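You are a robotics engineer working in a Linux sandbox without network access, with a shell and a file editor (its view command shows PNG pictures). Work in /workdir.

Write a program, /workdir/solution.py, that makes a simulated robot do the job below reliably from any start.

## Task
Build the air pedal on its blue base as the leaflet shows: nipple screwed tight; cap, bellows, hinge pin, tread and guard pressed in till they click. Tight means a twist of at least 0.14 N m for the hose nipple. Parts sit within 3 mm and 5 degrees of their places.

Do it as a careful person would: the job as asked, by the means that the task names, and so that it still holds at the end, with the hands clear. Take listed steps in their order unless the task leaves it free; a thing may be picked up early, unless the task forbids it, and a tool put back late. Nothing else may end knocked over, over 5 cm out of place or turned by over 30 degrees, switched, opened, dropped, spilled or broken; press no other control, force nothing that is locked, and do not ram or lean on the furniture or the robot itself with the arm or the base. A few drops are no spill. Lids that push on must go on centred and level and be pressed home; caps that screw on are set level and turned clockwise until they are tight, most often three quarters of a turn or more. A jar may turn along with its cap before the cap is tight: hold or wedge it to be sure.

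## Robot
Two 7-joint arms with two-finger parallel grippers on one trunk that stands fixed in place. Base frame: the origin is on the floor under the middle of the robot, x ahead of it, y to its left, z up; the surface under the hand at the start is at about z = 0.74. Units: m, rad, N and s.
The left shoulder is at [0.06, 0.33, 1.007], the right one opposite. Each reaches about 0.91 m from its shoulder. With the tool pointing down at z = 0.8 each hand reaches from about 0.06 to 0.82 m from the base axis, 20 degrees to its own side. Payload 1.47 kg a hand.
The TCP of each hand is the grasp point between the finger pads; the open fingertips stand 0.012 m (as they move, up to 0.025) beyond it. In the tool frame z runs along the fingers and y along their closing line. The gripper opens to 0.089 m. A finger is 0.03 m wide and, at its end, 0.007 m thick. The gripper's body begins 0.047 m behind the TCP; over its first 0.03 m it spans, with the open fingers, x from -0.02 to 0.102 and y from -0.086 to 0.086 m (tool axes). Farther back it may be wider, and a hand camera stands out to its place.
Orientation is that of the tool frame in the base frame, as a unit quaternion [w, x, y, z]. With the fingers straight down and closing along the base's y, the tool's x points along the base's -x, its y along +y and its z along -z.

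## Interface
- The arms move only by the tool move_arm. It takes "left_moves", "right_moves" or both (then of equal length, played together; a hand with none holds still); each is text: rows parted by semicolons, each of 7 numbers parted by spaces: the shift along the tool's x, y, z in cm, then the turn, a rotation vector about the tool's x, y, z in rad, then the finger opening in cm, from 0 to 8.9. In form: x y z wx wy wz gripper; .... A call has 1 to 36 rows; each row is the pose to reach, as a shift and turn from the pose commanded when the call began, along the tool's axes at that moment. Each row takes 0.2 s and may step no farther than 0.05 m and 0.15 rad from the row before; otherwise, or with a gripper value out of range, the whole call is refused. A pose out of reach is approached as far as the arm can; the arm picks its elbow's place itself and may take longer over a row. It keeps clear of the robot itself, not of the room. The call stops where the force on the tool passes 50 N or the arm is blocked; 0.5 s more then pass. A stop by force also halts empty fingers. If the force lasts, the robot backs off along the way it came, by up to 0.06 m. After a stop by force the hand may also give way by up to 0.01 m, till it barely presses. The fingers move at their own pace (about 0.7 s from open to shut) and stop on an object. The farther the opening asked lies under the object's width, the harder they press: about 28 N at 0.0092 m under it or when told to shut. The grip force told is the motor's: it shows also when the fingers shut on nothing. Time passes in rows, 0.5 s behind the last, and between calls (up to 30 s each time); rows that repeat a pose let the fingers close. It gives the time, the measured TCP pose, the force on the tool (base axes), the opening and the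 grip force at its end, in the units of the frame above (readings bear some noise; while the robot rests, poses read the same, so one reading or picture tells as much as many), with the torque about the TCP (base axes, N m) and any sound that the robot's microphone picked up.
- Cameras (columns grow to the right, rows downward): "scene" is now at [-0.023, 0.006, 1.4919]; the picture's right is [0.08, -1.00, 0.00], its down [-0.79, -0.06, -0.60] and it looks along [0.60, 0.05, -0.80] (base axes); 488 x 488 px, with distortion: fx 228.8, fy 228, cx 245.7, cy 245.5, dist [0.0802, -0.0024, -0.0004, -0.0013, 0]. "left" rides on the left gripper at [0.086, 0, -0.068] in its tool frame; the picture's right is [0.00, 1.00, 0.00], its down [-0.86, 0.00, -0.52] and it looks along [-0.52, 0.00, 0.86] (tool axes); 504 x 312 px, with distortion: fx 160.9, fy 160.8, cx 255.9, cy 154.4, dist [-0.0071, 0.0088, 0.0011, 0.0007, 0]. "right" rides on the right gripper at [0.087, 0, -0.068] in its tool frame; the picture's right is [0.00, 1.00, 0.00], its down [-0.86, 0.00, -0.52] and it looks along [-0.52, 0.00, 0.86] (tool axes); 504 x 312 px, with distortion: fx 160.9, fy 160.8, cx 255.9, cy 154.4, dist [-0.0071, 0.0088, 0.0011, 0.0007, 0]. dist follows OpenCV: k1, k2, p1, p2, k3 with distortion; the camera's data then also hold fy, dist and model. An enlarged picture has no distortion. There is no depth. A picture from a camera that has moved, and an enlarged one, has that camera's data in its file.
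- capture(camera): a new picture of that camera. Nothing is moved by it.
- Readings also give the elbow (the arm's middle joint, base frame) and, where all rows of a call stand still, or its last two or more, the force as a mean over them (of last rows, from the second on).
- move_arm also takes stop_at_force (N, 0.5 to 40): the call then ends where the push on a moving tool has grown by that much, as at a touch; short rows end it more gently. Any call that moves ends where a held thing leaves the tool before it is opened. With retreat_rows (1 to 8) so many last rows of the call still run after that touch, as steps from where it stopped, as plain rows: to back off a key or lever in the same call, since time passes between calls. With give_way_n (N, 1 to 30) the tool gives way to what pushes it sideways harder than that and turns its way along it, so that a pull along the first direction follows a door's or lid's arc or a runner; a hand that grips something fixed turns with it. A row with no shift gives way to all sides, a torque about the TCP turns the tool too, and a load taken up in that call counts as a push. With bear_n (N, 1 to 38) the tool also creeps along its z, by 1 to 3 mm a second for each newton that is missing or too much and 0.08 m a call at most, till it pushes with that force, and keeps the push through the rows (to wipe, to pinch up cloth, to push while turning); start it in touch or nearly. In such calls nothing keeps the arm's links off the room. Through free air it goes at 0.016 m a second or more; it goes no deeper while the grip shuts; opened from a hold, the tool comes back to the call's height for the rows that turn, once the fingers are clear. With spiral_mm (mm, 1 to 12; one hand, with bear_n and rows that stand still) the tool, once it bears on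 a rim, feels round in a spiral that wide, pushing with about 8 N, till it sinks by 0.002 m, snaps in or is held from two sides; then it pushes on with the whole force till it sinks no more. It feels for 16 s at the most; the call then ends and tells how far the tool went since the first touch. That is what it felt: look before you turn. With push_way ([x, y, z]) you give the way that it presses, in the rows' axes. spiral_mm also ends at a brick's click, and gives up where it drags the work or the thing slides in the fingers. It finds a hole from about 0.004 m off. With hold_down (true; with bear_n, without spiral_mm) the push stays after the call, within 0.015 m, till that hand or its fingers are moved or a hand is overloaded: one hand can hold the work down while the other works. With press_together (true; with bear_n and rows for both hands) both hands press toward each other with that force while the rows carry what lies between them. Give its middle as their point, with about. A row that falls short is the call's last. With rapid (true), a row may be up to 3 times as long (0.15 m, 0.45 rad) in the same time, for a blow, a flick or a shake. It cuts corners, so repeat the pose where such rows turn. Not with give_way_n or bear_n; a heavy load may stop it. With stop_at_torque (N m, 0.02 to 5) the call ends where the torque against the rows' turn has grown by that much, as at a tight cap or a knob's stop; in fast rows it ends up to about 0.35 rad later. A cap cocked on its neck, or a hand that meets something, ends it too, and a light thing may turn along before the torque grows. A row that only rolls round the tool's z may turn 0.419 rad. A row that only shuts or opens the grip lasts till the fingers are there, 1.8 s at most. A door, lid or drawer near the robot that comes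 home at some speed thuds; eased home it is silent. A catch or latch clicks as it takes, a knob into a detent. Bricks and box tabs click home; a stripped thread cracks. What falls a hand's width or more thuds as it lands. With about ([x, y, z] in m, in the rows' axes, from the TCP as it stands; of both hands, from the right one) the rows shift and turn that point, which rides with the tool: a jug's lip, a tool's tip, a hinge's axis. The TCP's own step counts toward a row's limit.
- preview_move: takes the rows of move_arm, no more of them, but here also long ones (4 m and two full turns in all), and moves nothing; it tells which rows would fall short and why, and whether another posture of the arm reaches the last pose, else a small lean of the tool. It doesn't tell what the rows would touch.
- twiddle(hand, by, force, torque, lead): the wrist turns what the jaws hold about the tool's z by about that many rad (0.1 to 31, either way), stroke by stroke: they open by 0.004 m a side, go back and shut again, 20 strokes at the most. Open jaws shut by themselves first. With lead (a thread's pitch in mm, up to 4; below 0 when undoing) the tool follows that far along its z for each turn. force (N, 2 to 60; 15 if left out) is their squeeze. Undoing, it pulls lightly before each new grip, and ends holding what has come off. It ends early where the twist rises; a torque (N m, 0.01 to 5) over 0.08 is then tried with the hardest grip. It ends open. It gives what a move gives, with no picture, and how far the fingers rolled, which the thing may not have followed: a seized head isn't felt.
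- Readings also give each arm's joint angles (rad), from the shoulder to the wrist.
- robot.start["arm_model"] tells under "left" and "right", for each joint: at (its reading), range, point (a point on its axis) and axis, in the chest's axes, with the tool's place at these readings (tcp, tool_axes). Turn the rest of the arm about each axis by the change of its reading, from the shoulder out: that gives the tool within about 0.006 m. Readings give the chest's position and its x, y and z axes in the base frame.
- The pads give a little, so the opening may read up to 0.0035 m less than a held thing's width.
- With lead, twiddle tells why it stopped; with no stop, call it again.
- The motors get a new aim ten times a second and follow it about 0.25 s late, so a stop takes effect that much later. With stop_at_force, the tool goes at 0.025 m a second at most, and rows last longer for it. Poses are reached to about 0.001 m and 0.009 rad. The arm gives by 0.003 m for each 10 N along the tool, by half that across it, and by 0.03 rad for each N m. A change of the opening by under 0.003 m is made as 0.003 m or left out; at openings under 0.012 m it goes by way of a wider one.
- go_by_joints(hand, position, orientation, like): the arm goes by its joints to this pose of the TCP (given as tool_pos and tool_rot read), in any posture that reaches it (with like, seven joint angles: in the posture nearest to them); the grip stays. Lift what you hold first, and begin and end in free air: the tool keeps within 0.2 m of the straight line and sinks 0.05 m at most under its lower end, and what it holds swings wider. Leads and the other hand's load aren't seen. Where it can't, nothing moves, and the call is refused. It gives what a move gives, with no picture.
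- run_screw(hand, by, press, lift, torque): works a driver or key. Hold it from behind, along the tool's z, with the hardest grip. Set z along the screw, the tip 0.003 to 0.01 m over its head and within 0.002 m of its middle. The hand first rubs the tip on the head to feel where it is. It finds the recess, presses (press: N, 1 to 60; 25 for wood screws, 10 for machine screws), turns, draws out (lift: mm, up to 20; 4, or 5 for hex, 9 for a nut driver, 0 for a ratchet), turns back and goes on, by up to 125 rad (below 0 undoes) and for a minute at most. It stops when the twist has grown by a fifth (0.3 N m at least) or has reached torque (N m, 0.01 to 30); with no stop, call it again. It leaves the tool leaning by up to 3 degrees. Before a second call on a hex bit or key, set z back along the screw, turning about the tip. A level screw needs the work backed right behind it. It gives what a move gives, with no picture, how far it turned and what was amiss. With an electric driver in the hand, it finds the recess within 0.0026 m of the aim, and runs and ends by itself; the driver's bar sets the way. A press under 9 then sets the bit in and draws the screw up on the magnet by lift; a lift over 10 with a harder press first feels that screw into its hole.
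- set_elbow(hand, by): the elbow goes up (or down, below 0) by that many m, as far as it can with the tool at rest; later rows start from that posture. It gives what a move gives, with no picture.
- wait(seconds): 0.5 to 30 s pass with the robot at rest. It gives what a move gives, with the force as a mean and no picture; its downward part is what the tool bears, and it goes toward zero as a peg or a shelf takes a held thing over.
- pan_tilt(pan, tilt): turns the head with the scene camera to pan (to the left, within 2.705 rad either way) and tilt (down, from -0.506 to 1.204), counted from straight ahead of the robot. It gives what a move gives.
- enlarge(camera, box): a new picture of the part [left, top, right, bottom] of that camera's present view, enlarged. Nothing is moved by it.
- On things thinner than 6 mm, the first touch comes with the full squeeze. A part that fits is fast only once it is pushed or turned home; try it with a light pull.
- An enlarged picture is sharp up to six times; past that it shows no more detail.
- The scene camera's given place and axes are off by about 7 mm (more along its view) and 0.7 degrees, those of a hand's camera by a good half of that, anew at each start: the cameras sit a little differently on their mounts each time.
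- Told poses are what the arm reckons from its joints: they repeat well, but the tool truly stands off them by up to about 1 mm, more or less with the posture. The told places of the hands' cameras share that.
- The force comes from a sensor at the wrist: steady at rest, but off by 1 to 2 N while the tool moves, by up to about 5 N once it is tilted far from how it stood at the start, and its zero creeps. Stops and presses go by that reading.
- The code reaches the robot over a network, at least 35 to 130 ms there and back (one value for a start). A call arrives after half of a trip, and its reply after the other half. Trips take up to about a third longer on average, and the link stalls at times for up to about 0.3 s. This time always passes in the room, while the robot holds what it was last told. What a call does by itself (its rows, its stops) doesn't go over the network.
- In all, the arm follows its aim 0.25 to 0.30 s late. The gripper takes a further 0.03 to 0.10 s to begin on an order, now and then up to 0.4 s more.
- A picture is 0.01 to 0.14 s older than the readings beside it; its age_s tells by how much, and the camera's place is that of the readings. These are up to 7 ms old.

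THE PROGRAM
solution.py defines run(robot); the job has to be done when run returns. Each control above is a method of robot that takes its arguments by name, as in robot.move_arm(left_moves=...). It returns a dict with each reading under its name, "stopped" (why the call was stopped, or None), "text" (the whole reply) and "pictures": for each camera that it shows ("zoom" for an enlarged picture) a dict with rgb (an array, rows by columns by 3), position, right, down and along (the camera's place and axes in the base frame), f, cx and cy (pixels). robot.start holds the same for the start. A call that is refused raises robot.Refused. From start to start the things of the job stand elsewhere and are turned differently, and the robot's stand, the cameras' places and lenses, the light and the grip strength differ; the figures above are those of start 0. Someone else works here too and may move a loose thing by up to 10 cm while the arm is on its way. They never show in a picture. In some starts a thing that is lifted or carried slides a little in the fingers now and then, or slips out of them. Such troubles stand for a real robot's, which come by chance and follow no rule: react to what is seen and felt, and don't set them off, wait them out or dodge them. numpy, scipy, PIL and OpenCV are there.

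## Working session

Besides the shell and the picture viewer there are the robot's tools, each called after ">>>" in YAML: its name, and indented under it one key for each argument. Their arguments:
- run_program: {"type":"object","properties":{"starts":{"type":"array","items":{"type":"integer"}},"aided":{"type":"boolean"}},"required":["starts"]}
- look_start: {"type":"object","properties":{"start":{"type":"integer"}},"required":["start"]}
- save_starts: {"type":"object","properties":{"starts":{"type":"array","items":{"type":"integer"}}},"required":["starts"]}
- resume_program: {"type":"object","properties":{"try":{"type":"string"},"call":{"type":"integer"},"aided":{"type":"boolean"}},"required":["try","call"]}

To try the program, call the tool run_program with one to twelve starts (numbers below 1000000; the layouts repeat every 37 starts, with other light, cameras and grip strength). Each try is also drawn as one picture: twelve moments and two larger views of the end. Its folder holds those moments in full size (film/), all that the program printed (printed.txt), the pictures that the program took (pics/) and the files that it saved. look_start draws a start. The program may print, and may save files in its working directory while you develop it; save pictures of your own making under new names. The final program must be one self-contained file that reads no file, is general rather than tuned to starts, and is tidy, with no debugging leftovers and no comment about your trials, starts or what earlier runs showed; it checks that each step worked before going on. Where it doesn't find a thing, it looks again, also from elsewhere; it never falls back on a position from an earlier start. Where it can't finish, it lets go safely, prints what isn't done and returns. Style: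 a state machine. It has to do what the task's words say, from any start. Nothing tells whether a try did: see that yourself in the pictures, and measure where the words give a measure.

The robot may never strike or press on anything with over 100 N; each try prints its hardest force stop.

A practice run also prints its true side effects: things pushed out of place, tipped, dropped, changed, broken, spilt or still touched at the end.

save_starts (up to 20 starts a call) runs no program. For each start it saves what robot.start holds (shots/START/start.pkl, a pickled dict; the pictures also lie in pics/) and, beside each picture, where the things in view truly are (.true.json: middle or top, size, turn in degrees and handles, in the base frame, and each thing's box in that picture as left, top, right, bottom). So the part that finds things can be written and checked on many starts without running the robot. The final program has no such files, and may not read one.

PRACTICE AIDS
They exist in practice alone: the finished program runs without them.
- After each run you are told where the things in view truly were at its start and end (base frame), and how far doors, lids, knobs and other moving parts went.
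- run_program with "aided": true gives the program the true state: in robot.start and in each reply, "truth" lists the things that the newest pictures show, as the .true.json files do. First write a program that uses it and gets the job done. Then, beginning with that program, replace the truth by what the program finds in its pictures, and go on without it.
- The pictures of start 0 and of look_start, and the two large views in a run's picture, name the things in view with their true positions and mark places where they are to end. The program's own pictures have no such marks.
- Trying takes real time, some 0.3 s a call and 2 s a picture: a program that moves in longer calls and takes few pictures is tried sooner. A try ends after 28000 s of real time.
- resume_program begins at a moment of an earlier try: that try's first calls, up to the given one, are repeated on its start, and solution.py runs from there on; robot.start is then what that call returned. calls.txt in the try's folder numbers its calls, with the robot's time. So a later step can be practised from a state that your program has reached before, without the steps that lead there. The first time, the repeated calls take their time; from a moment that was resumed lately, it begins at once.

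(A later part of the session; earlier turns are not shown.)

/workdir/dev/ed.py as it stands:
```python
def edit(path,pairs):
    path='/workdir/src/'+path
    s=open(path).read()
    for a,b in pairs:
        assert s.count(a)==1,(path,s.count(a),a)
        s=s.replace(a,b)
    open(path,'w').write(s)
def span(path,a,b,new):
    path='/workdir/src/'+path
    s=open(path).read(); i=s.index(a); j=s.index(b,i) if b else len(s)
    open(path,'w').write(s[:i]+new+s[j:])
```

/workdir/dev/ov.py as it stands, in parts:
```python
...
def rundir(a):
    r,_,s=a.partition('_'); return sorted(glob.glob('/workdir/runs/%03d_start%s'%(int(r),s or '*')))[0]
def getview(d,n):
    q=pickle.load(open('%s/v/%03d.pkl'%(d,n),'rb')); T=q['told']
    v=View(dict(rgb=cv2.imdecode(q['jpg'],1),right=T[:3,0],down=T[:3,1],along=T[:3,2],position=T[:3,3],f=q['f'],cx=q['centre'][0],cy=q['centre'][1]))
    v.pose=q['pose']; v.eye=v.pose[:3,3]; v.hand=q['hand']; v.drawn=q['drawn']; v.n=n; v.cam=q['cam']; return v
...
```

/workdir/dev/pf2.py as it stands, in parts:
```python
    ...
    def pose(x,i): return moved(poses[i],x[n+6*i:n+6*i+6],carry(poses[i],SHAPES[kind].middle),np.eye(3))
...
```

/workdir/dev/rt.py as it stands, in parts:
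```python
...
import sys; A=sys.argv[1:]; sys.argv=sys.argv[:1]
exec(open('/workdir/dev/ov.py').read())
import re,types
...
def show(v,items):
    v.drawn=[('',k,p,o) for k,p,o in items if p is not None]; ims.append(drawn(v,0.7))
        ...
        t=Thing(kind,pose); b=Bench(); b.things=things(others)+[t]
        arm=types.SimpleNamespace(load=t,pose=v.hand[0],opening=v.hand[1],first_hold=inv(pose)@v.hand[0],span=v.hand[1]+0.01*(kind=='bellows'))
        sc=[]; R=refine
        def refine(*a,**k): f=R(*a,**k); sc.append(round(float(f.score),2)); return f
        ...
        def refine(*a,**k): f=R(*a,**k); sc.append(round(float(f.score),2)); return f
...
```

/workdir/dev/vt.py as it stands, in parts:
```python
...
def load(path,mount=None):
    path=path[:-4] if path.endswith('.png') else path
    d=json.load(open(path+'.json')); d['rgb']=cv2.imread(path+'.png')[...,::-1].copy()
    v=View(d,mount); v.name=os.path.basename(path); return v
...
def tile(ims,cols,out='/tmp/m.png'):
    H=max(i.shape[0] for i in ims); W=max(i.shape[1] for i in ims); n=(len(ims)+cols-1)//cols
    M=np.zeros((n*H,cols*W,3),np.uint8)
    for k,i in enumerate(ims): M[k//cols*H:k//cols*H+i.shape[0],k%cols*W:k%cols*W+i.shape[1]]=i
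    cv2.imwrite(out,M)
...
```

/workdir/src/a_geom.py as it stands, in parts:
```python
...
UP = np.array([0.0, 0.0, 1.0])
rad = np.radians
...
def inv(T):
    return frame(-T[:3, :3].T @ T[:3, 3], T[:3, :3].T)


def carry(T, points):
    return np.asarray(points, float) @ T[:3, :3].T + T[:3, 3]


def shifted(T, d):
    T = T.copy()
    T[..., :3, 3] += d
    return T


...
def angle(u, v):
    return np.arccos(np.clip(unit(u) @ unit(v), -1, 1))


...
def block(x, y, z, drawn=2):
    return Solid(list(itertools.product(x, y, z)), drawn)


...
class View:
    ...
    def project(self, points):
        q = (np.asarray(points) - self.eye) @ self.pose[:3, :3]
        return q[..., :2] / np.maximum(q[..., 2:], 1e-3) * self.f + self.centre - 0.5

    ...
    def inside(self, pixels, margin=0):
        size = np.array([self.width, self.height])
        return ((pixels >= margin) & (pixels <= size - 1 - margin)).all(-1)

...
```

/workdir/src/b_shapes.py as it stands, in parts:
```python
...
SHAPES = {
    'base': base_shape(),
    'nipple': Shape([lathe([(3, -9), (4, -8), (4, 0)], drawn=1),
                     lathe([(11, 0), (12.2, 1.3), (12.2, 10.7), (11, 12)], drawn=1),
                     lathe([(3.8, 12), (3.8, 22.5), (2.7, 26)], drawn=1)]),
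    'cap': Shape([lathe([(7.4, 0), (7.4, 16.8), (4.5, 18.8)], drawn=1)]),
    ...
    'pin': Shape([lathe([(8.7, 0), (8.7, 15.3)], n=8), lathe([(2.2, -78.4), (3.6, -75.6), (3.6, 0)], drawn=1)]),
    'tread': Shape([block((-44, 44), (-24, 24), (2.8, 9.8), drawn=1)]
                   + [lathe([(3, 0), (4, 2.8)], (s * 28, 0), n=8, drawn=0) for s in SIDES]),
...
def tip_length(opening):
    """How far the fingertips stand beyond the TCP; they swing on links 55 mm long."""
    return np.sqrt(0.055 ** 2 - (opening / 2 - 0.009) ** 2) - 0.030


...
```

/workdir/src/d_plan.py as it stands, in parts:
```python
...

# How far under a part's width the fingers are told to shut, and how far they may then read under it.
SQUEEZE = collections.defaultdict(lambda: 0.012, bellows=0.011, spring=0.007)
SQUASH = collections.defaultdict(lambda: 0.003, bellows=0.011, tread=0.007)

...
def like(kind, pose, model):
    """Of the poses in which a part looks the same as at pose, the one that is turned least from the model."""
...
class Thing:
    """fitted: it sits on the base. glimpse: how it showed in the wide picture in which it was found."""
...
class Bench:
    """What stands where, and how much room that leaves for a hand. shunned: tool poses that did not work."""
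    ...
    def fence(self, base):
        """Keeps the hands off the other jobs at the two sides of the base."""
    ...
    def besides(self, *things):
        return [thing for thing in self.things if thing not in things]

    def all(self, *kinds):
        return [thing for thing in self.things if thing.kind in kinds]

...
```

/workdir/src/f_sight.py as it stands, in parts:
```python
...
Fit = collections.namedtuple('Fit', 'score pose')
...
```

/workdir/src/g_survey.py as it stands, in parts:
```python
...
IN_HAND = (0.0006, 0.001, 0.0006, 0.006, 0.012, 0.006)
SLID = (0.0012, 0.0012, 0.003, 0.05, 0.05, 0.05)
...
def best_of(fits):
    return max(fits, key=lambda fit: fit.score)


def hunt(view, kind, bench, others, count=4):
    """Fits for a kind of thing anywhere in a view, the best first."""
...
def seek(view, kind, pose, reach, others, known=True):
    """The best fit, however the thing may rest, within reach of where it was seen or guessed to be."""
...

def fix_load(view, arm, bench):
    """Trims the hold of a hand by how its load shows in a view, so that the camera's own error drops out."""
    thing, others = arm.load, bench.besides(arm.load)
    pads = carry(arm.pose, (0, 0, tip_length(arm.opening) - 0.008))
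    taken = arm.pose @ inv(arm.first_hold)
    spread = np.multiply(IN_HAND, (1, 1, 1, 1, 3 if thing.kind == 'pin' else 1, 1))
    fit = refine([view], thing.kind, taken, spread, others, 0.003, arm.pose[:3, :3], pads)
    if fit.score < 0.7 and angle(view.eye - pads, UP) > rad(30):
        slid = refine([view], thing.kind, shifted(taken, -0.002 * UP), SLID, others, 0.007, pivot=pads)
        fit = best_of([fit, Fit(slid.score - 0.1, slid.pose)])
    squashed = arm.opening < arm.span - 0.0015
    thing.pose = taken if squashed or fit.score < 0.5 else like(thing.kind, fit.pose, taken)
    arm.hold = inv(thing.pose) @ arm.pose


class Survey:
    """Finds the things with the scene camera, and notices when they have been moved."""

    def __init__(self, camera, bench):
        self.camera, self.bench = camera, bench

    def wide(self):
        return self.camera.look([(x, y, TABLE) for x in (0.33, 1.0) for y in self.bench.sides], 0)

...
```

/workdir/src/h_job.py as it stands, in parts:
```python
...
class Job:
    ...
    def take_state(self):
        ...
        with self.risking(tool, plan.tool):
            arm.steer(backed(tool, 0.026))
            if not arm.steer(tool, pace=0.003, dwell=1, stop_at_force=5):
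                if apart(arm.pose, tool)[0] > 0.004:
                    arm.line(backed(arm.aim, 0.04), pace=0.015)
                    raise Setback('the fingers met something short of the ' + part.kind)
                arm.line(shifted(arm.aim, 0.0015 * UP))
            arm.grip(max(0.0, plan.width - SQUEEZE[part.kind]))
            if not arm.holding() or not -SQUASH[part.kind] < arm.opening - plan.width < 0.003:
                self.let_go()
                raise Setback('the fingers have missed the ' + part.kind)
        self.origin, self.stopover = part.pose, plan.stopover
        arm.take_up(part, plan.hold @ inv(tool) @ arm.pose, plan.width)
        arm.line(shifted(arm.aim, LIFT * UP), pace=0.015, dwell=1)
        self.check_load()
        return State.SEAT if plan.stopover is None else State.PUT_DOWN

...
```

View /tmp/m.png

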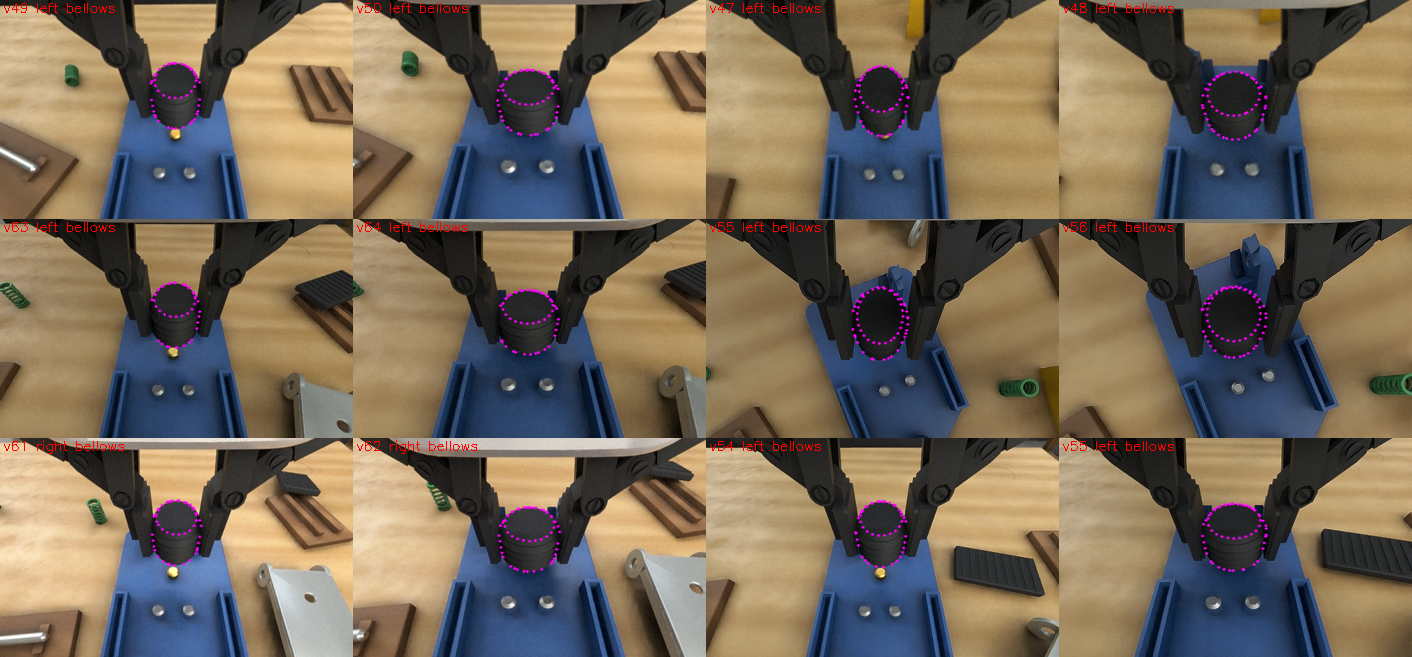

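```bash
cd /workdir; cat > /tmp/e3.py <<'E'
import sys; sys.path.insert(0,'/workdir/dev')
from ed import *
edit('b_shapes.py',[("block((-44, 44), (-24, 24), (2.8, 9.8), drawn=1)","block((-43.7, 43.7), (-23.8, 23.8), (2.8, 9.8), drawn=1)")])
span('g_survey.py','def fix_load','class Survey','''def fix_load(view, arm, bench):
    """Trims the hold of a hand by how its load shows in a view, so that the camera's own error drops out."""
    thing, kind, others = arm.load, arm.load.kind, bench.besides(arm.load)
    pads = carry(arm.pose, (0, 0, tip_length(arm.opening) - 0.008))
    taken = arm.pose @ inv(arm.first_hold)
    width = (arm.opening + 0.0007) / arm.span if kind in SOFT else 1
    squash = arm.first_hold @ np.diag([1, width, 1, 1]) @ inv(arm.first_hold)
    spread = np.multiply(IN_HAND, (1, 1, 1, 1, 3 if kind == 'pin' else 1, 1))
    fit = refine([view], kind, taken @ squash, spread, others, 0.003, arm.pose[:3, :3], pads)
    if fit.score < 0.7 and angle(view.eye - pads, UP) > rad(30):
        slid = refine([view], kind, shifted(taken @ squash, -0.002 * UP), SLID, others, 0.007, pivot=pads)
        fit = best_of([fit, Fit(slid.score - 0.1, slid.pose)])
    thing.pose = like(kind, fit.pose @ np.linalg.inv(squash), taken) if fit.score > 0.5 else taken
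    arm.hold = inv(thing.pose) @ arm.pose


''')
edit('d_plan.py',[("""# How far under a part's width the fingers are told to shut, and how far they may then read under it.
SQUEEZE = collections.defaultdict(lambda: 0.012, bellows=0.011, spring=0.007)
SQUASH = collections.defaultdict(lambda: 0.003, bellows=0.011, tread=0.007)""",
"""# How far under a part's width the fingers are told to shut, and how far the soft parts give.
SQUEEZE = collections.defaultdict(lambda: 0.012, bellows=0.011, spring=0.007)
SOFT = {'bellows': 0.011, 'tread': 0.007}""")])
edit('h_job.py',[("-SQUASH[part.kind] <","-SOFT.get(part.kind, 0.003) <")])
E
python3 /tmp/e3.py; sed -i "s/span=v.hand\[1\]+0.01\*(kind=='bellows')/span={'bellows':0.044,'tread':0.048}.get(kind,v.hand[1])/" dev/rt.py; python3 dev/rt.py load | grep -E "tread |bellows"; python3 dev/rt.py seek cap | cut -c1-150
```

```text
33 85 tread 0.68 [0.62, 0.75] moved 2.5 [-2.2  0.1  1.9] tilt 0/2 -> [-1.4 -0.6  0.9] tilt 2/2
5 78 tread 0.36 [0.22, 0.76] moved 5.6 [-1.   0.6  4.8] tilt 0/1 -> [-1.2 -0.8 -0. ] tilt 1/1
5 79 tread 0.59 [0.61, 0.81] moved 2.5 [-0.4  0.4  4.3] tilt 0/1 -> [-0.1  0.4  2.7] tilt 1/1
5 80 tread 0.66 [0.64, 0.91] moved 5.6 [0.2 0.7 4.4] tilt 1/1 -> [-1.2 -0.3 -0.1] tilt 0/1
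1 21 scene old 1.16 new 1.25 at [ 661.7 -303.6  747.3] turn 1 tilt 90 |  ->  0.6s
1 33 right old 1.24 new 1.55 at [ 662.3 -302.2  747.5] turn 180 tilt 90 | [-0.7 -0.3  0. ] tilt 90/90 -> [0.3 0.8 0.5] tilt 90/90 0.7s
1 34 right old 1.19 new 1.24 at [ 661.9 -302.4  747.3] turn 0 tilt 90 | [-0.2  0.5  0.2] tilt 90/90 -> [-0.1  0.6  0.3] tilt 90/90 0.7s
1 35 right old 1.15 new 1.32 at [ 662.  -302.   747.4] turn 0 tilt 90 | [-0.1  1.   0.3] tilt 90/90 -> [-0.   1.   0.4] tilt 90/90 0.7s
10 21 scene old 1.17 new 1.33 at [ 541.4 -302.4  747.4] turn 178 tilt 90 |  ->  0.6s
10 35 left old 1.15 new 1.51 at [ 542.9 -300.8  747.4] turn 180 tilt 90 | [-1.6  0.   0.3] tilt 90/90 -> [-0.1  0.2  0.4] tilt 90/90 0.7s
10 36 right old 1.14 new 1.60 at [ 540.8 -301.7  747.3] turn 0 tilt 90 | [-2.2 -0.7  0.2] tilt 90/90 -> [-2.2 -0.7  0.3] tilt 90/90 0.7s
10 37 right old 1.17 new 1.44 at [ 541.4 -301.2  748.1] turn 0 tilt 90 | [-1.6 -0.2  1. ] tilt 90/90 -> [-1.6 -0.2  1.1] tilt 90/90 0.7s
12 23 scene old 1.10 new 1.25 at [729.9 -95.4 747.4] turn 169 tilt 90 |  ->  0.5s
12 47 left old 1.22 new 1.45 at [728.3 -96.2 747.6] turn 0 tilt 90 | [-0.7  0.8  0.5] tilt 90/90 -> [-0.7  0.8  0.6] tilt 90/90 0.7s
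12 48 right old 1.17 new 1.46 at [729.6 -95.4 747.9] turn 0 tilt 90 | [0.5 1.6 0.8] tilt 90/90 -> [0.6 1.6 0.9] tilt 90/90 0.7s
12 50 left old 1.21 new 1.31 at [ 423.1 -210.5  747.6] turn 0 tilt 90 | [ 0.1  0.5 -0.5] tilt 90/90 -> [ 0.1  0.5 -0.4] tilt 90/90 0.7s
16 21 scene old 1.19 new 1.35 at [783.9  24.6 747.4] turn 180 tilt 90 |  ->  0.6s
16 37 scene old 1.16 new 1.32 at [762.9 -23.5 747.4] turn 179 tilt 90 |  ->  0.6s
16 38 right old 1.15 new 1.60 at [762.  -23.5 747.5] turn 180 tilt 90 | [-0.4 -0.4 -0.8] tilt 90/90 -> [ 1.   0.5 -0.5] tilt 90/90 0.7s
16 44 scene old 1.19 new 1.24 at [420.  300.4 747.4] turn 0 tilt 90 |  ->  0.6s
2 22 scene old 1.21 new 1.22 at [ 670.2 -386.4  747.3] turn 1 tilt 90 |  ->  0.6s
2 34 right old 1.20 new 1.25 at [ 673.8 -386.8  747.3] turn 0 tilt 90 | [1.9 0.2 0.2] tilt 90/90 -> [1.8 0.2 0.3] tilt 90/90 0.7s
2 38 scene old 1.19 new 1.36 at [ 701.6 -350.9  747.4] turn 180 tilt 90 |  ->  0.6s
2 39 right old 1.18 new 1.51 at [ 704.9 -351.1  747.5] turn 180 tilt 90 | [ 0.4  0.5 -0.8] tilt 90/90 -> [ 1.9  0.9 -0.5] tilt 90/90 0.7s
21 21 scene old 1.18 new 1.20 at [ 662.9 -466.7  747.4] turn 2 tilt 90 |  ->  0.5s
21 40 right old 1.16 new 1.26 at [ 661.1 -465.9  747.2] turn 0 tilt 90 | [-0.8 -1.   0.2] tilt 90/90 -> [-0.9 -0.9  0.2] tilt 90/90 0.7s
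21 44 scene old 1.15 new 1.33 at [ 601.7 -487.   747.4] turn 179 tilt 90 |  ->  0.5s
21 45 right old 1.22 new 1.52 at [ 600.2 -486.2  747.1] turn 0 tilt 90 | [ 0.1 -1.2 -1. ] tilt 90/90 -> [ 0.2 -1.2 -0.9] tilt 90/90 0.7s
3 23 scene old 1.20 new 1.25 at [463.7 -70.6 747.4] turn 0 tilt 90 |  ->  0.6s
3 44 right old 1.17 new 1.33 at [463.4 -69.2 747.5] turn 0 tilt 90 | [0.4 0.9 0.4] tilt 90/90 -> [0.4 0.8 0.5] tilt 90/90 0.7s
30 21 scene old 1.15 new 1.21 at [ 519.2 -338.2  747.3] turn 1 tilt 90 |  ->  0.5s
30 33 right old 1.22 new 1.26 at [ 516.6 -336.1  747.5] turn 0 tilt 90 | [ 1.6 -0.2  0.4] tilt 90/90 -> [ 1.6 -0.1  0.5] tilt 90/90 0.7s
30 35 left old 1.16 new 1.31 at [ 513.6 -210.   747.7] turn 0 tilt 90 | [ 0.6 -1.  -0.4] tilt 90/90 -> [ 0.6 -1.  -0.3] tilt 90/90 0.7s
33 23 scene old 1.15 new 1.19 at [403.4 -66.5 747.4] turn 1 tilt 90 |  ->  0.5s
33 42 left old 1.18 new 1.35 at [405.2 -65.9 747.6] turn 0 tilt 90 | [ 1.2 -0.9  0.5] tilt 90/90 -> [ 1.2 -0.9  0.6] tilt 90/90 0.7s
36 24 scene old 1.19 new 1.25 at [510.  -81.4 747.4] turn 1 tilt 90 |  ->  0.6s
36 39 right old 1.15 new 1.25 at [511.2 -82.  747.4] turn 0 tilt 90 | [ 0.2  2.4 -0.1] tilt 90/90 -> [0.2 2.  0.4] tilt 90/90 0.7s
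5 21 scene old 1.22 new 1.23 at [ 443.9 -183.6  747.3] turn 0 tilt 90 |  ->  0.5s
5 33 left old 1.20 new 1.32 at [ 442.8 -181.8  747.4] turn 0 tilt 90 | [-0.2  0.1  0.2] tilt 90/90 -> [-0.2  0.2  0.4] tilt 90/90 0.7s
8 21 scene old 1.18 new 1.19 at [ 822.8 -101.6  747.3] turn 1 tilt 90 |  ->  0.5s
8 33 right old 1.16 new 1.28 at [ 823.3 -100.2  747.5] turn 0 tilt 90 | [-1.6  0.8  0.4] tilt 90/90 -> [-1.7  0.8  0.5] tilt 90/90 0.7s
```

View /tmp/m.png

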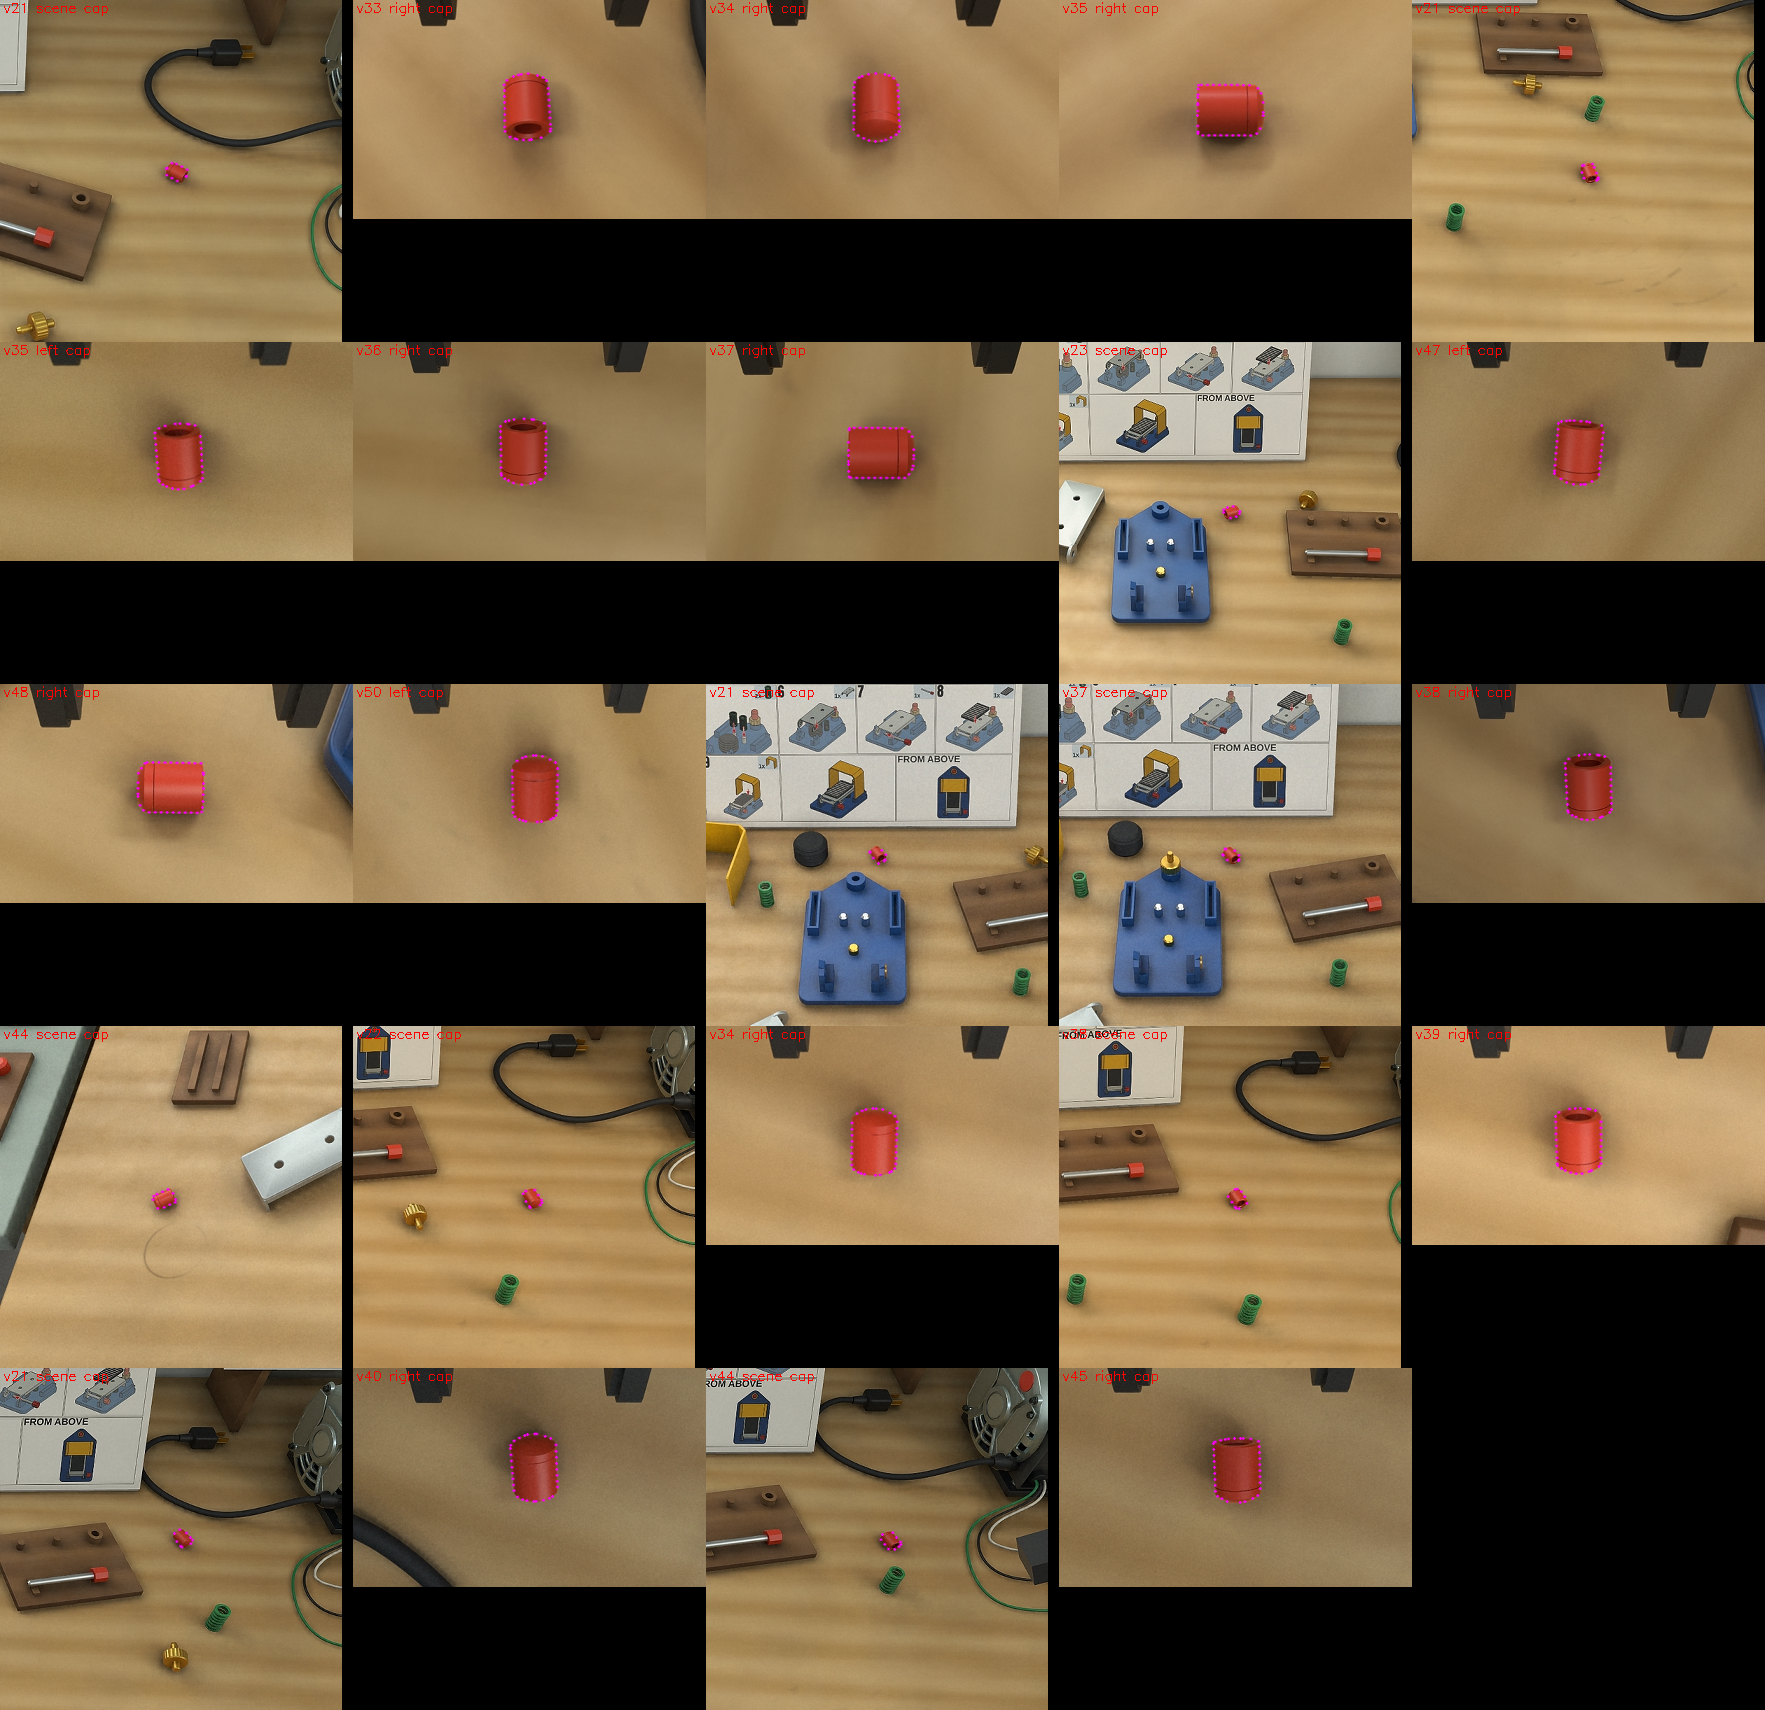

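```bash
cd /workdir; cat > /tmp/t.py <<'E'
import sys; sys.argv=sys.argv[:1]
exec(open('/workdir/dev/rt.py').read())
for r in ('35_12','35_2','35_1','35_36'):
    d=rundir(r); st=pickle.load(open(sorted(glob.glob(d+'/v/state*take*'))[0],'rb'))
    b=Bench(); b.things=[Thing(k,p) for k,p,f in st['things'] if k in('base','leaflet','board')]; b.base=b.all('base')[0]; b.fence(b.base)
    vs=[getview(d,n) for n in range(9,22)]; wide=min(vs[2:],key=lambda v:v.f)
    H=hunt(wide,'rest',b,b.things); print(r,wide.n,[(round(h.score,2),(h.pose[:2,3]*1000).round().tolist()) for h in H])
    for h in H[:2]:
        v=max([v for v in vs if v.inside(v.project(carry(h.pose,SHAPES['rest'].corners))).all()] or [wide],key=lambda v:v.f)
        f=seek(v,'rest',h.pose,0.024,b.things,False); print('   ',v.n,round(f.score,2),f.pose[:3,3]*1000); show(v,[('rest',f.pose,[])])
tile(ims,4)
E
python3 /tmp/t.py; cp /tmp/m.png /tmp/m2.png; python3 dev/rt.py seek pin | cut -c1-150 | awk '{print $1,$2,$3,$5,$7,$(NF-1),$0}' | grep -v "turn 0 tilt 90" | cut -d' ' -f7-
```

```text
35_12 12 [(0.49, [1005.0, 290.0]), (0.49, [508.0, 216.0]), (0.41, [872.0, -404.0])]
    14 0.37 [1008.1  291.2  739.9]
    15 0.35 [503.2 214.9 739.9]
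35_2 12 [(0.48, [564.0, 137.0]), (0.43, [919.0, -458.0]), (0.31, [565.0, -32.0])]
    17 0.58 [566.4 138.9 740. ]
    15 0.28 [ 923.2 -460.2  740.1]
35_1 12 [(0.71, [489.0, 251.0]), (0.49, [957.0, 344.0]), (0.39, [819.0, -354.0]), (0.24, [448.0, -12.0])]
    17 0.79 [491.  252.1 740. ]
    15 0.35 [955.8 342.8 739.9]
35_36 12 [(0.43, [600.0, 251.0]), (0.42, [952.0, 243.0]), (0.39, [387.0, 168.0]), (0.38, [817.0, -353.0])]
    14 0.32 [598.  249.2 739.9]
    15 0.3 [955.7 240.1 740. ]
1 19 scene old 0.93 new 0.94 at [ 586.2 -120.   755.2] turn 0 tilt 87 |  ->  1.0s
1 82 right old 0.90 new 0.90 at [ 586.8 -119.3  755. ] turn 0 tilt 87 | [ 0.8  0.7 -2. ] tilt 87/90 -> [ 0.8  0.7 -2. ] tilt 87/90 1.1s
1 88 scene old 0.83 new 0.83 at [ 420.  -239.5  746.2] turn 0 tilt 87 |  ->  1.5s
10 19 scene old 0.83 new 0.83 at [ 726.1 -269.8  755.2] turn 2 tilt 87 |  ->  2.1s
10 76 right old 0.91 new 0.95 at [ 727.2 -269.   757. ] turn 1 tilt 90 | [-2.5 -0.  -0. ] tilt 90/90 -> [-1.8  0.   0. ] tilt 90/90 1.1s
33 19 scene old 0.94 new 0.95 at [ 612.8 -126.2  757. ] turn 1 tilt 90 |  ->  1.0s
36 22 scene old 0.95 new 0.93 at [ 616.5 -200.4  757. ] turn 4 tilt 90 |  ->  1.0s
8 19 scene old 0.93 new 0.92 at [ 706.8 -164.5  755.2] turn 0 tilt 87 |  ->  1.0s
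```

View /tmp/m2.png

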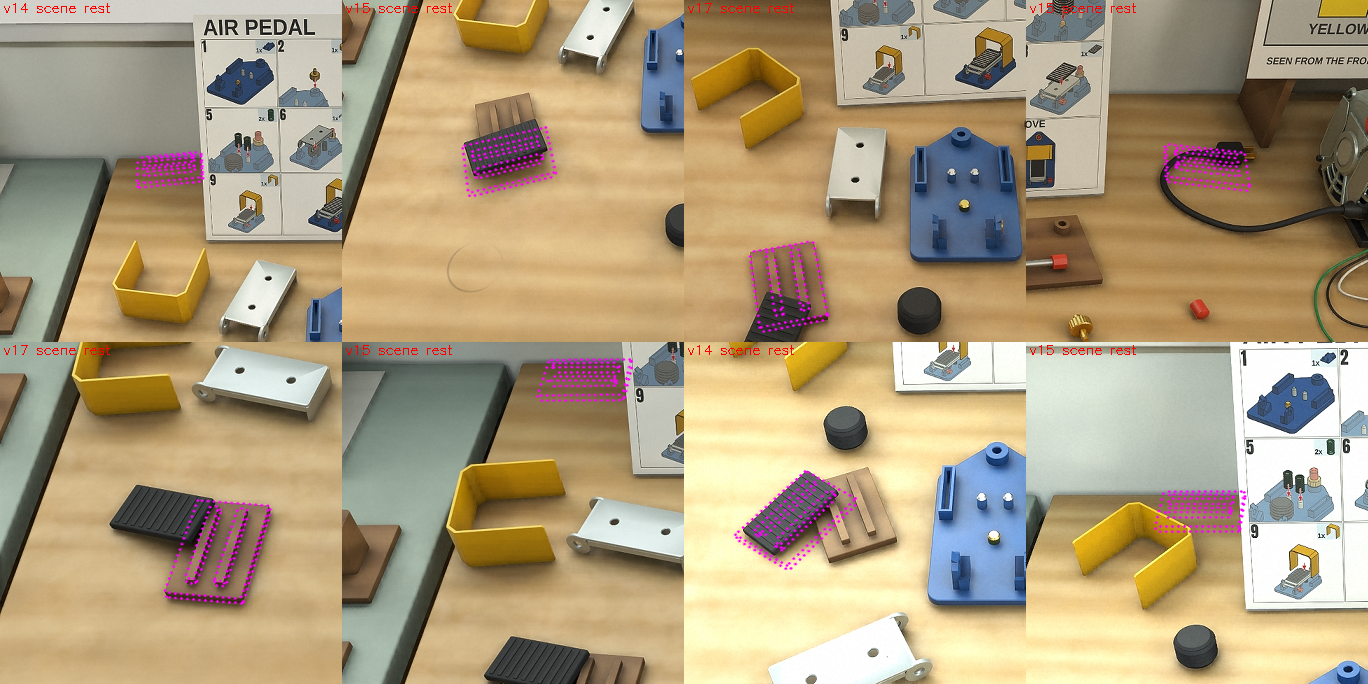

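```bash
cd /workdir && wc -l src/*.py && cat src/f_sight.py
```

```text
   353 src/a_geom.py
   122 src/b_shapes.py
   198 src/c_arm.py
   494 src/d_plan.py
    31 src/e_camera.py
   208 src/f_sight.py
   258 src/g_survey.py
   487 src/h_job.py
  2151 total


# ----------------------------------------------------------------------------
# Finding things in pictures
# ----------------------------------------------------------------------------

# Each paint against the table's wood: log of red/green, of blue/green and of brightness; then their spreads.
PAINTS = {
    'wood': ((0, 0, -0.1), (0.08, 0.15, 0.35)),
    'brown': ((0.16, 0.1, -0.55), (0.08, 0.15, 0.35)),
    'blue': ((-0.62, 0.92, -0.7), (0.25, 0.22, 0.7)),
    'red': ((1.0, 0.3, -0.6), (0.35, 0.25, 0.6)),
    'green': ((-1.0, -0.1, -0.8), (0.4, 0.3, 0.7)),
    'yellow': ((0.08, -1.05, -0.3), (0.13, 0.4, 0.6)),
    'pale': ((-0.23, 0.46, 0.15), (0.1, 0.15, 0.45)),
    'black': ((-0.2, 0.42, -1.4), (0.13, 0.2, 0.45)),
}
PAINT_OF = {'base': 'blue', 'nipple': 'yellow', 'cap': 'red', 'bellows': 'black', 'spring': 'green', 'pin': 'red',
            'treadle': 'pale', 'tread': 'black', 'guard': 'yellow', 'board': 'brown', 'rest': 'brown',
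            'leaflet': 'pale'}


@functools.lru_cache(8)
def paint_maps(view):
    """For each paint, how likely each pixel is to show it."""
    r, g, b = np.log(view.smooth + 4).transpose(2, 0, 1)
    tint = np.stack([r - g, b - g, np.log(view.smooth.mean(2) + 4)], -1)
    woody = (np.abs(tint[..., 0] - 0.16) < 0.2) & (np.abs(tint[..., 1] + 0.42) < 0.27)
    woody &= view.smooth[..., 0] < 252
    woody &= tint[..., 2] >= np.median(tint[woody][:, 2] if woody.any() else 0)
    tint -= np.median(tint[woody], 0) if woody.mean() > 0.01 else (0.2, -0.42, 5.0)
    odds = {}
    for name, (mean, spread) in PAINTS.items():
        miss = np.sum(((tint - np.float32(mean)) / np.float32(spread)) ** 2, -1)
        odds[name] = (1 + miss / 6) ** -5
    total = sum(odds.values())
    return {name: chance / total for name, chance in odds.items()}


@functools.lru_cache(4)
def unribbed(view):
    """A view in which black things show no pattern."""
    plain = copy.copy(view)
    plain.smooth = view.smooth * (1 - paint_maps(view)['black'][..., None])
    return plain


def cap_signs(view, pose):
    """What speaks for a cap's being this way round: a dark hole in one end, a groove near the other."""
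    eye = carry(inv(pose), view.eye)
    side = np.degrees(heading(eye))

    def tone(points):
        return view.sample(view.smooth, view.project(carry(pose, points * MM))[None])[0].sum(1) + 1
    wall = np.array([tone(np.insert(arc((0, 0), 7.4, side - 40, side + 40, 15), 2, z, axis=1)).mean()
                     for z in np.arange(12.6, 15.9, 0.2)])
    groove = np.max(1 - wall[4:-4] / np.minimum(wall[:-8], wall[8:]))
    hole = 1 - np.percentile(tone(np.vstack([ring(r, 0) for r in (1, 2.5, 4)])), 15) / np.median(tone(ring(6.3, 0)))
    return groove + 0.5 * (hole - 0.28) * (unit(eye)[2] < -0.15)


def silhouette(view, solids, pose, size=None, scale=1.0, corner=(0, 0)):
    """The pixels that solids cover, in a picture that is shrunk by scale and begins at corner."""
    mask = np.zeros(size or (view.height, view.width), np.uint8)
    for solid in solids:
        pixels = (view.project(carry(pose, solid.corners)) + 0.5) * scale - 0.5 - corner
        cv2.fillConvexPoly(mask, cv2.convexHull(np.int32(np.clip(pixels, -9e3, 9e3) * 16)), 1, shift=4)
    return mask


def painted(kind):
    return SHAPES[kind].solids[:1] if kind == 'pin' else SHAPES[kind].solids


def covers_in(view, others):
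    """What may hide a thing in a view: the other things, and the hand that carries the camera."""
    covers = [(t.shape, t.pose) for t in others]
    return covers + [(hand_shape(round(view.hand[1], 3)), view.hand[0])] if view.hand else covers


def paint_of(view, kind, known=()):
    """Where a view shows the paint of a kind, other than on things that are known."""
    paint = paint_maps(view)[PAINT_OF[kind]] + 0.4 * (kind == 'rest') * paint_maps(view)['black']
    alike = [t for t in known if t.kind == 'leaflet' or PAINT_OF[t.kind] == PAINT_OF[kind]]
    for shape, pose in covers_in(view, alike):
        paint[cv2.dilate(silhouette(view, shape.solids, pose), np.ones((3, 3))) > 0] = 0
    return paint


class Search:
    """A view made ready for sliding the outline of one kind of thing across it."""

    def __init__(self, view, kind, place, known=()):
        self.view, self.kind, self.shape = view, kind, SHAPES[kind]
        self.pixel = view.depth(place) / view.f
        self.scale = min(1.0, 26 * self.pixel / self.shape.radius)
        shrunk = functools.partial(cv2.resize, dsize=None, fx=self.scale, fy=self.scale, interpolation=cv2.INTER_AREA)
        tone = shrunk(np.log((unribbed(view) if kind == 'tread' else view).smooth + 30))
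        gx, gy = (cv2.Sobel(tone, cv2.CV_32F, dx, 1 - dx) / 8 for dx in (1, 0))
        xx, xy, yy = (np.sum(a * b, 2) for a, b in ((gx, gx), (gx, gy), (gy, gy)))
        lines = cv2.GaussianBlur(np.dstack([xx - yy, 2 * xy]) / (xx + yy + 0.003)[..., None], (0, 0), 0.7)
        self.paint = shrunk(paint_of(view, kind, known))
        self.field = np.dstack([lines, self.paint])

    def spots(self, level, allowed):
        """The allowed places on a level at which most of the paint gathers."""
        size = self.shape.radius * self.scale / self.pixel
        places = self.view.on_level((np.indices(self.paint.shape)[::-1].transpose(1, 2, 0) + 0.5) / self.scale - 0.5, level)
        gathered = cv2.GaussianBlur(self.paint * allowed(places), (0, 0), 0.55 * size)
        peaks = (gathered == cv2.dilate(gathered, np.ones((int(size) | 1,) * 2))) & (gathered > 0.06)
        return places[peaks][np.argsort(-gathered[peaks])]

    def slide(self, pose, reach):
        """The best score of a pose when it is slid up to reach along the table, and where."""
        view, steps = self.view, int(reach * self.scale / self.pixel) + 1
        outline = Outline(view, self.shape, pose, covers_in(view, ()), 1 / self.scale)
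        if len(outline.pixels) < 12:
            return -1.0, pose
        pixels = np.round((outline.pixels + 0.5) * self.scale - 0.5).astype(int)
        corner = pixels.min(0) - 4
        size = tuple(pixels.max(0)[::-1] + 5 - corner[::-1])
        template = np.zeros(size + (3,), np.float32)
        nx, ny = outline.normals.T
        np.add.at(template, tuple((pixels - corner).T[::-1]), np.c_[nx * nx - ny * ny, 2 * nx * ny, 0 * nx] / len(nx))
        inner = silhouette(view, painted(self.kind), pose, size, self.scale, corner)
        rim = cv2.dilate(inner, np.ones((7, 7))) - inner
        template[..., 2] = 0.7 * (inner / max(1, inner.sum()) - rim / max(1, rim.sum()))
        start = np.float32([[1, 0, steps - corner[0]], [0, 1, steps - corner[1]]])
        window = cv2.warpAffine(self.field, start, (size[1] + 2 * steps, size[0] + 2 * steps), flags=cv2.INTER_NEAREST)
        _, score, _, best = cv2.minMaxLoc(cv2.matchTemplate(window, template, cv2.TM_CCORR))
        middle = carry(pose, self.shape.middle)
        target = view.on_level(view.project(middle) + (np.array(best) - steps) / self.scale, middle[2])
        return score, shifted(pose, target - middle)


def moved(pose, x, centre, axes):
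    """A pose turned about a centre and shifted; x holds the shift and the turn in the given axes."""
    return shifted(turned(pose, axes @ x[3:6], centre), axes @ x[:3])


def misses(view, outline, pose):
    return np.sum((view.project(carry(pose, outline.points)) - outline.found) * outline.normals, 1)


Fit = collections.namedtuple('Fit', 'score pose')


def refine(views, kind, pose, spread, others=(), reach=0.004, axes=np.eye(3), pivot=None):
    """Moves a pose, by about spread, till its edges meet those in the views. The score tells how many do."""
    shape, x = SHAPES[kind], np.zeros(6)
    centre = carry(pose, shape.middle)
    pivot = centre if pivot is None else pivot
    near = [t for t in others if np.linalg.norm(t.middle - centre) < t.shape.radius + shape.radius + 0.06]
    pixel = min(view.depth(centre) / view.f for view in views)
    views = [unribbed(view) for view in views] if kind == 'tread' else views

    def residuals(x):
        return np.concatenate([misses(v, o, moved(pose, x, pivot, axes)) for v, o in zip(views, outlines)])
    for share in (1, 0.25, 0.18, 0.12, 0.08):
        spacing = np.clip(shape.radius / pixel / 20, 1.5, 4)
        outlines = [Outline(view, shape, moved(pose, x, pivot, axes), covers_in(view, near), spacing) for view in views]
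        if sum(len(outline.points) for outline in outlines) < 15:
            return Fit(0.0, pose)
        span = max(2.0, share * reach / pixel)
        if share == 1:
            edges = []
            for view, outline in zip(views, outlines):
                slope, peak = outline.slopes(view, int(span) + 2)
                edges.append(strength(slope[:, 1:-1]) * peak)
                outline.found = outline.pixels
            some = slice(None, None, len(np.vstack(edges)) // 300 + 1)
            x = anneal(np.vstack(edges)[some], derivative(residuals, x)[1][some], spread)
        else:
            for view, outline in zip(views, outlines):
                outline.search(view, span)
            weight = np.concatenate([outline.weight for outline in outlines])
            x = solve(residuals, x, weight / 4, max(1.0, 0.4 * span), spread)
    close = max(1.0, 0.0003 / pixel)
    return Fit(np.mean(weight / (1 + (residuals(x) / close) ** 2)), moved(pose, x, pivot, axes))


def calibrate(views, base, loose, sure=False):
    """The error of a camera's mount, and the base's true pose, from views of the base."""
    shape, x = SHAPES['base'], np.zeros(12)
    firm = 1e-6 if sure else 1
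    spread = np.r_[np.multiply(loose, (0.007, 0.007, 0.014, 0.012, 0.012, 0.012)),
                   0.02 * firm, 0.02 * firm, 1e-6, 1e-6, 1e-6, 0.05 * firm]
    guesses = []
    for view in views:
        view.remount(np.zeros(6))
        start = Search(view, 'base', base[:3, 3]).slide(base, 0.045)[1]
        guesses.append(refine([view], 'base', start, (0.01, 0.01, 0.01, 0.01, 0.01, 0.04), reach=0.009).pose)
    for reach in (2, 7, 5, 3, 2, 2):
        outlines = [Outline(view, shape, guess, covers_in(view, ()), 3) for view, guess in zip(views, guesses)]
        for view, outline in zip(views, outlines):
            outline.search(view, reach)

        def residuals(x):
            for view in views:
                view.remount(x[:6])
            pose = moved(base, x[6:], base[:3, 3], np.eye(3))
            return np.concatenate([misses(view, outline, pose) for view, outline in zip(views, outlines)])
        weight = np.concatenate([outline.weight for outline in outlines])
        for scale in (30, 4, 1):
            x = solve(residuals, x, weight / 4 * scale ** 2, scale, spread)
        score = np.mean(weight / (1 + residuals(x) ** 2))
        guesses = [moved(base, x[6:], base[:3, 3], np.eye(3))] * len(views)
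    return x[:6], Fit(score, guesses[0])
```

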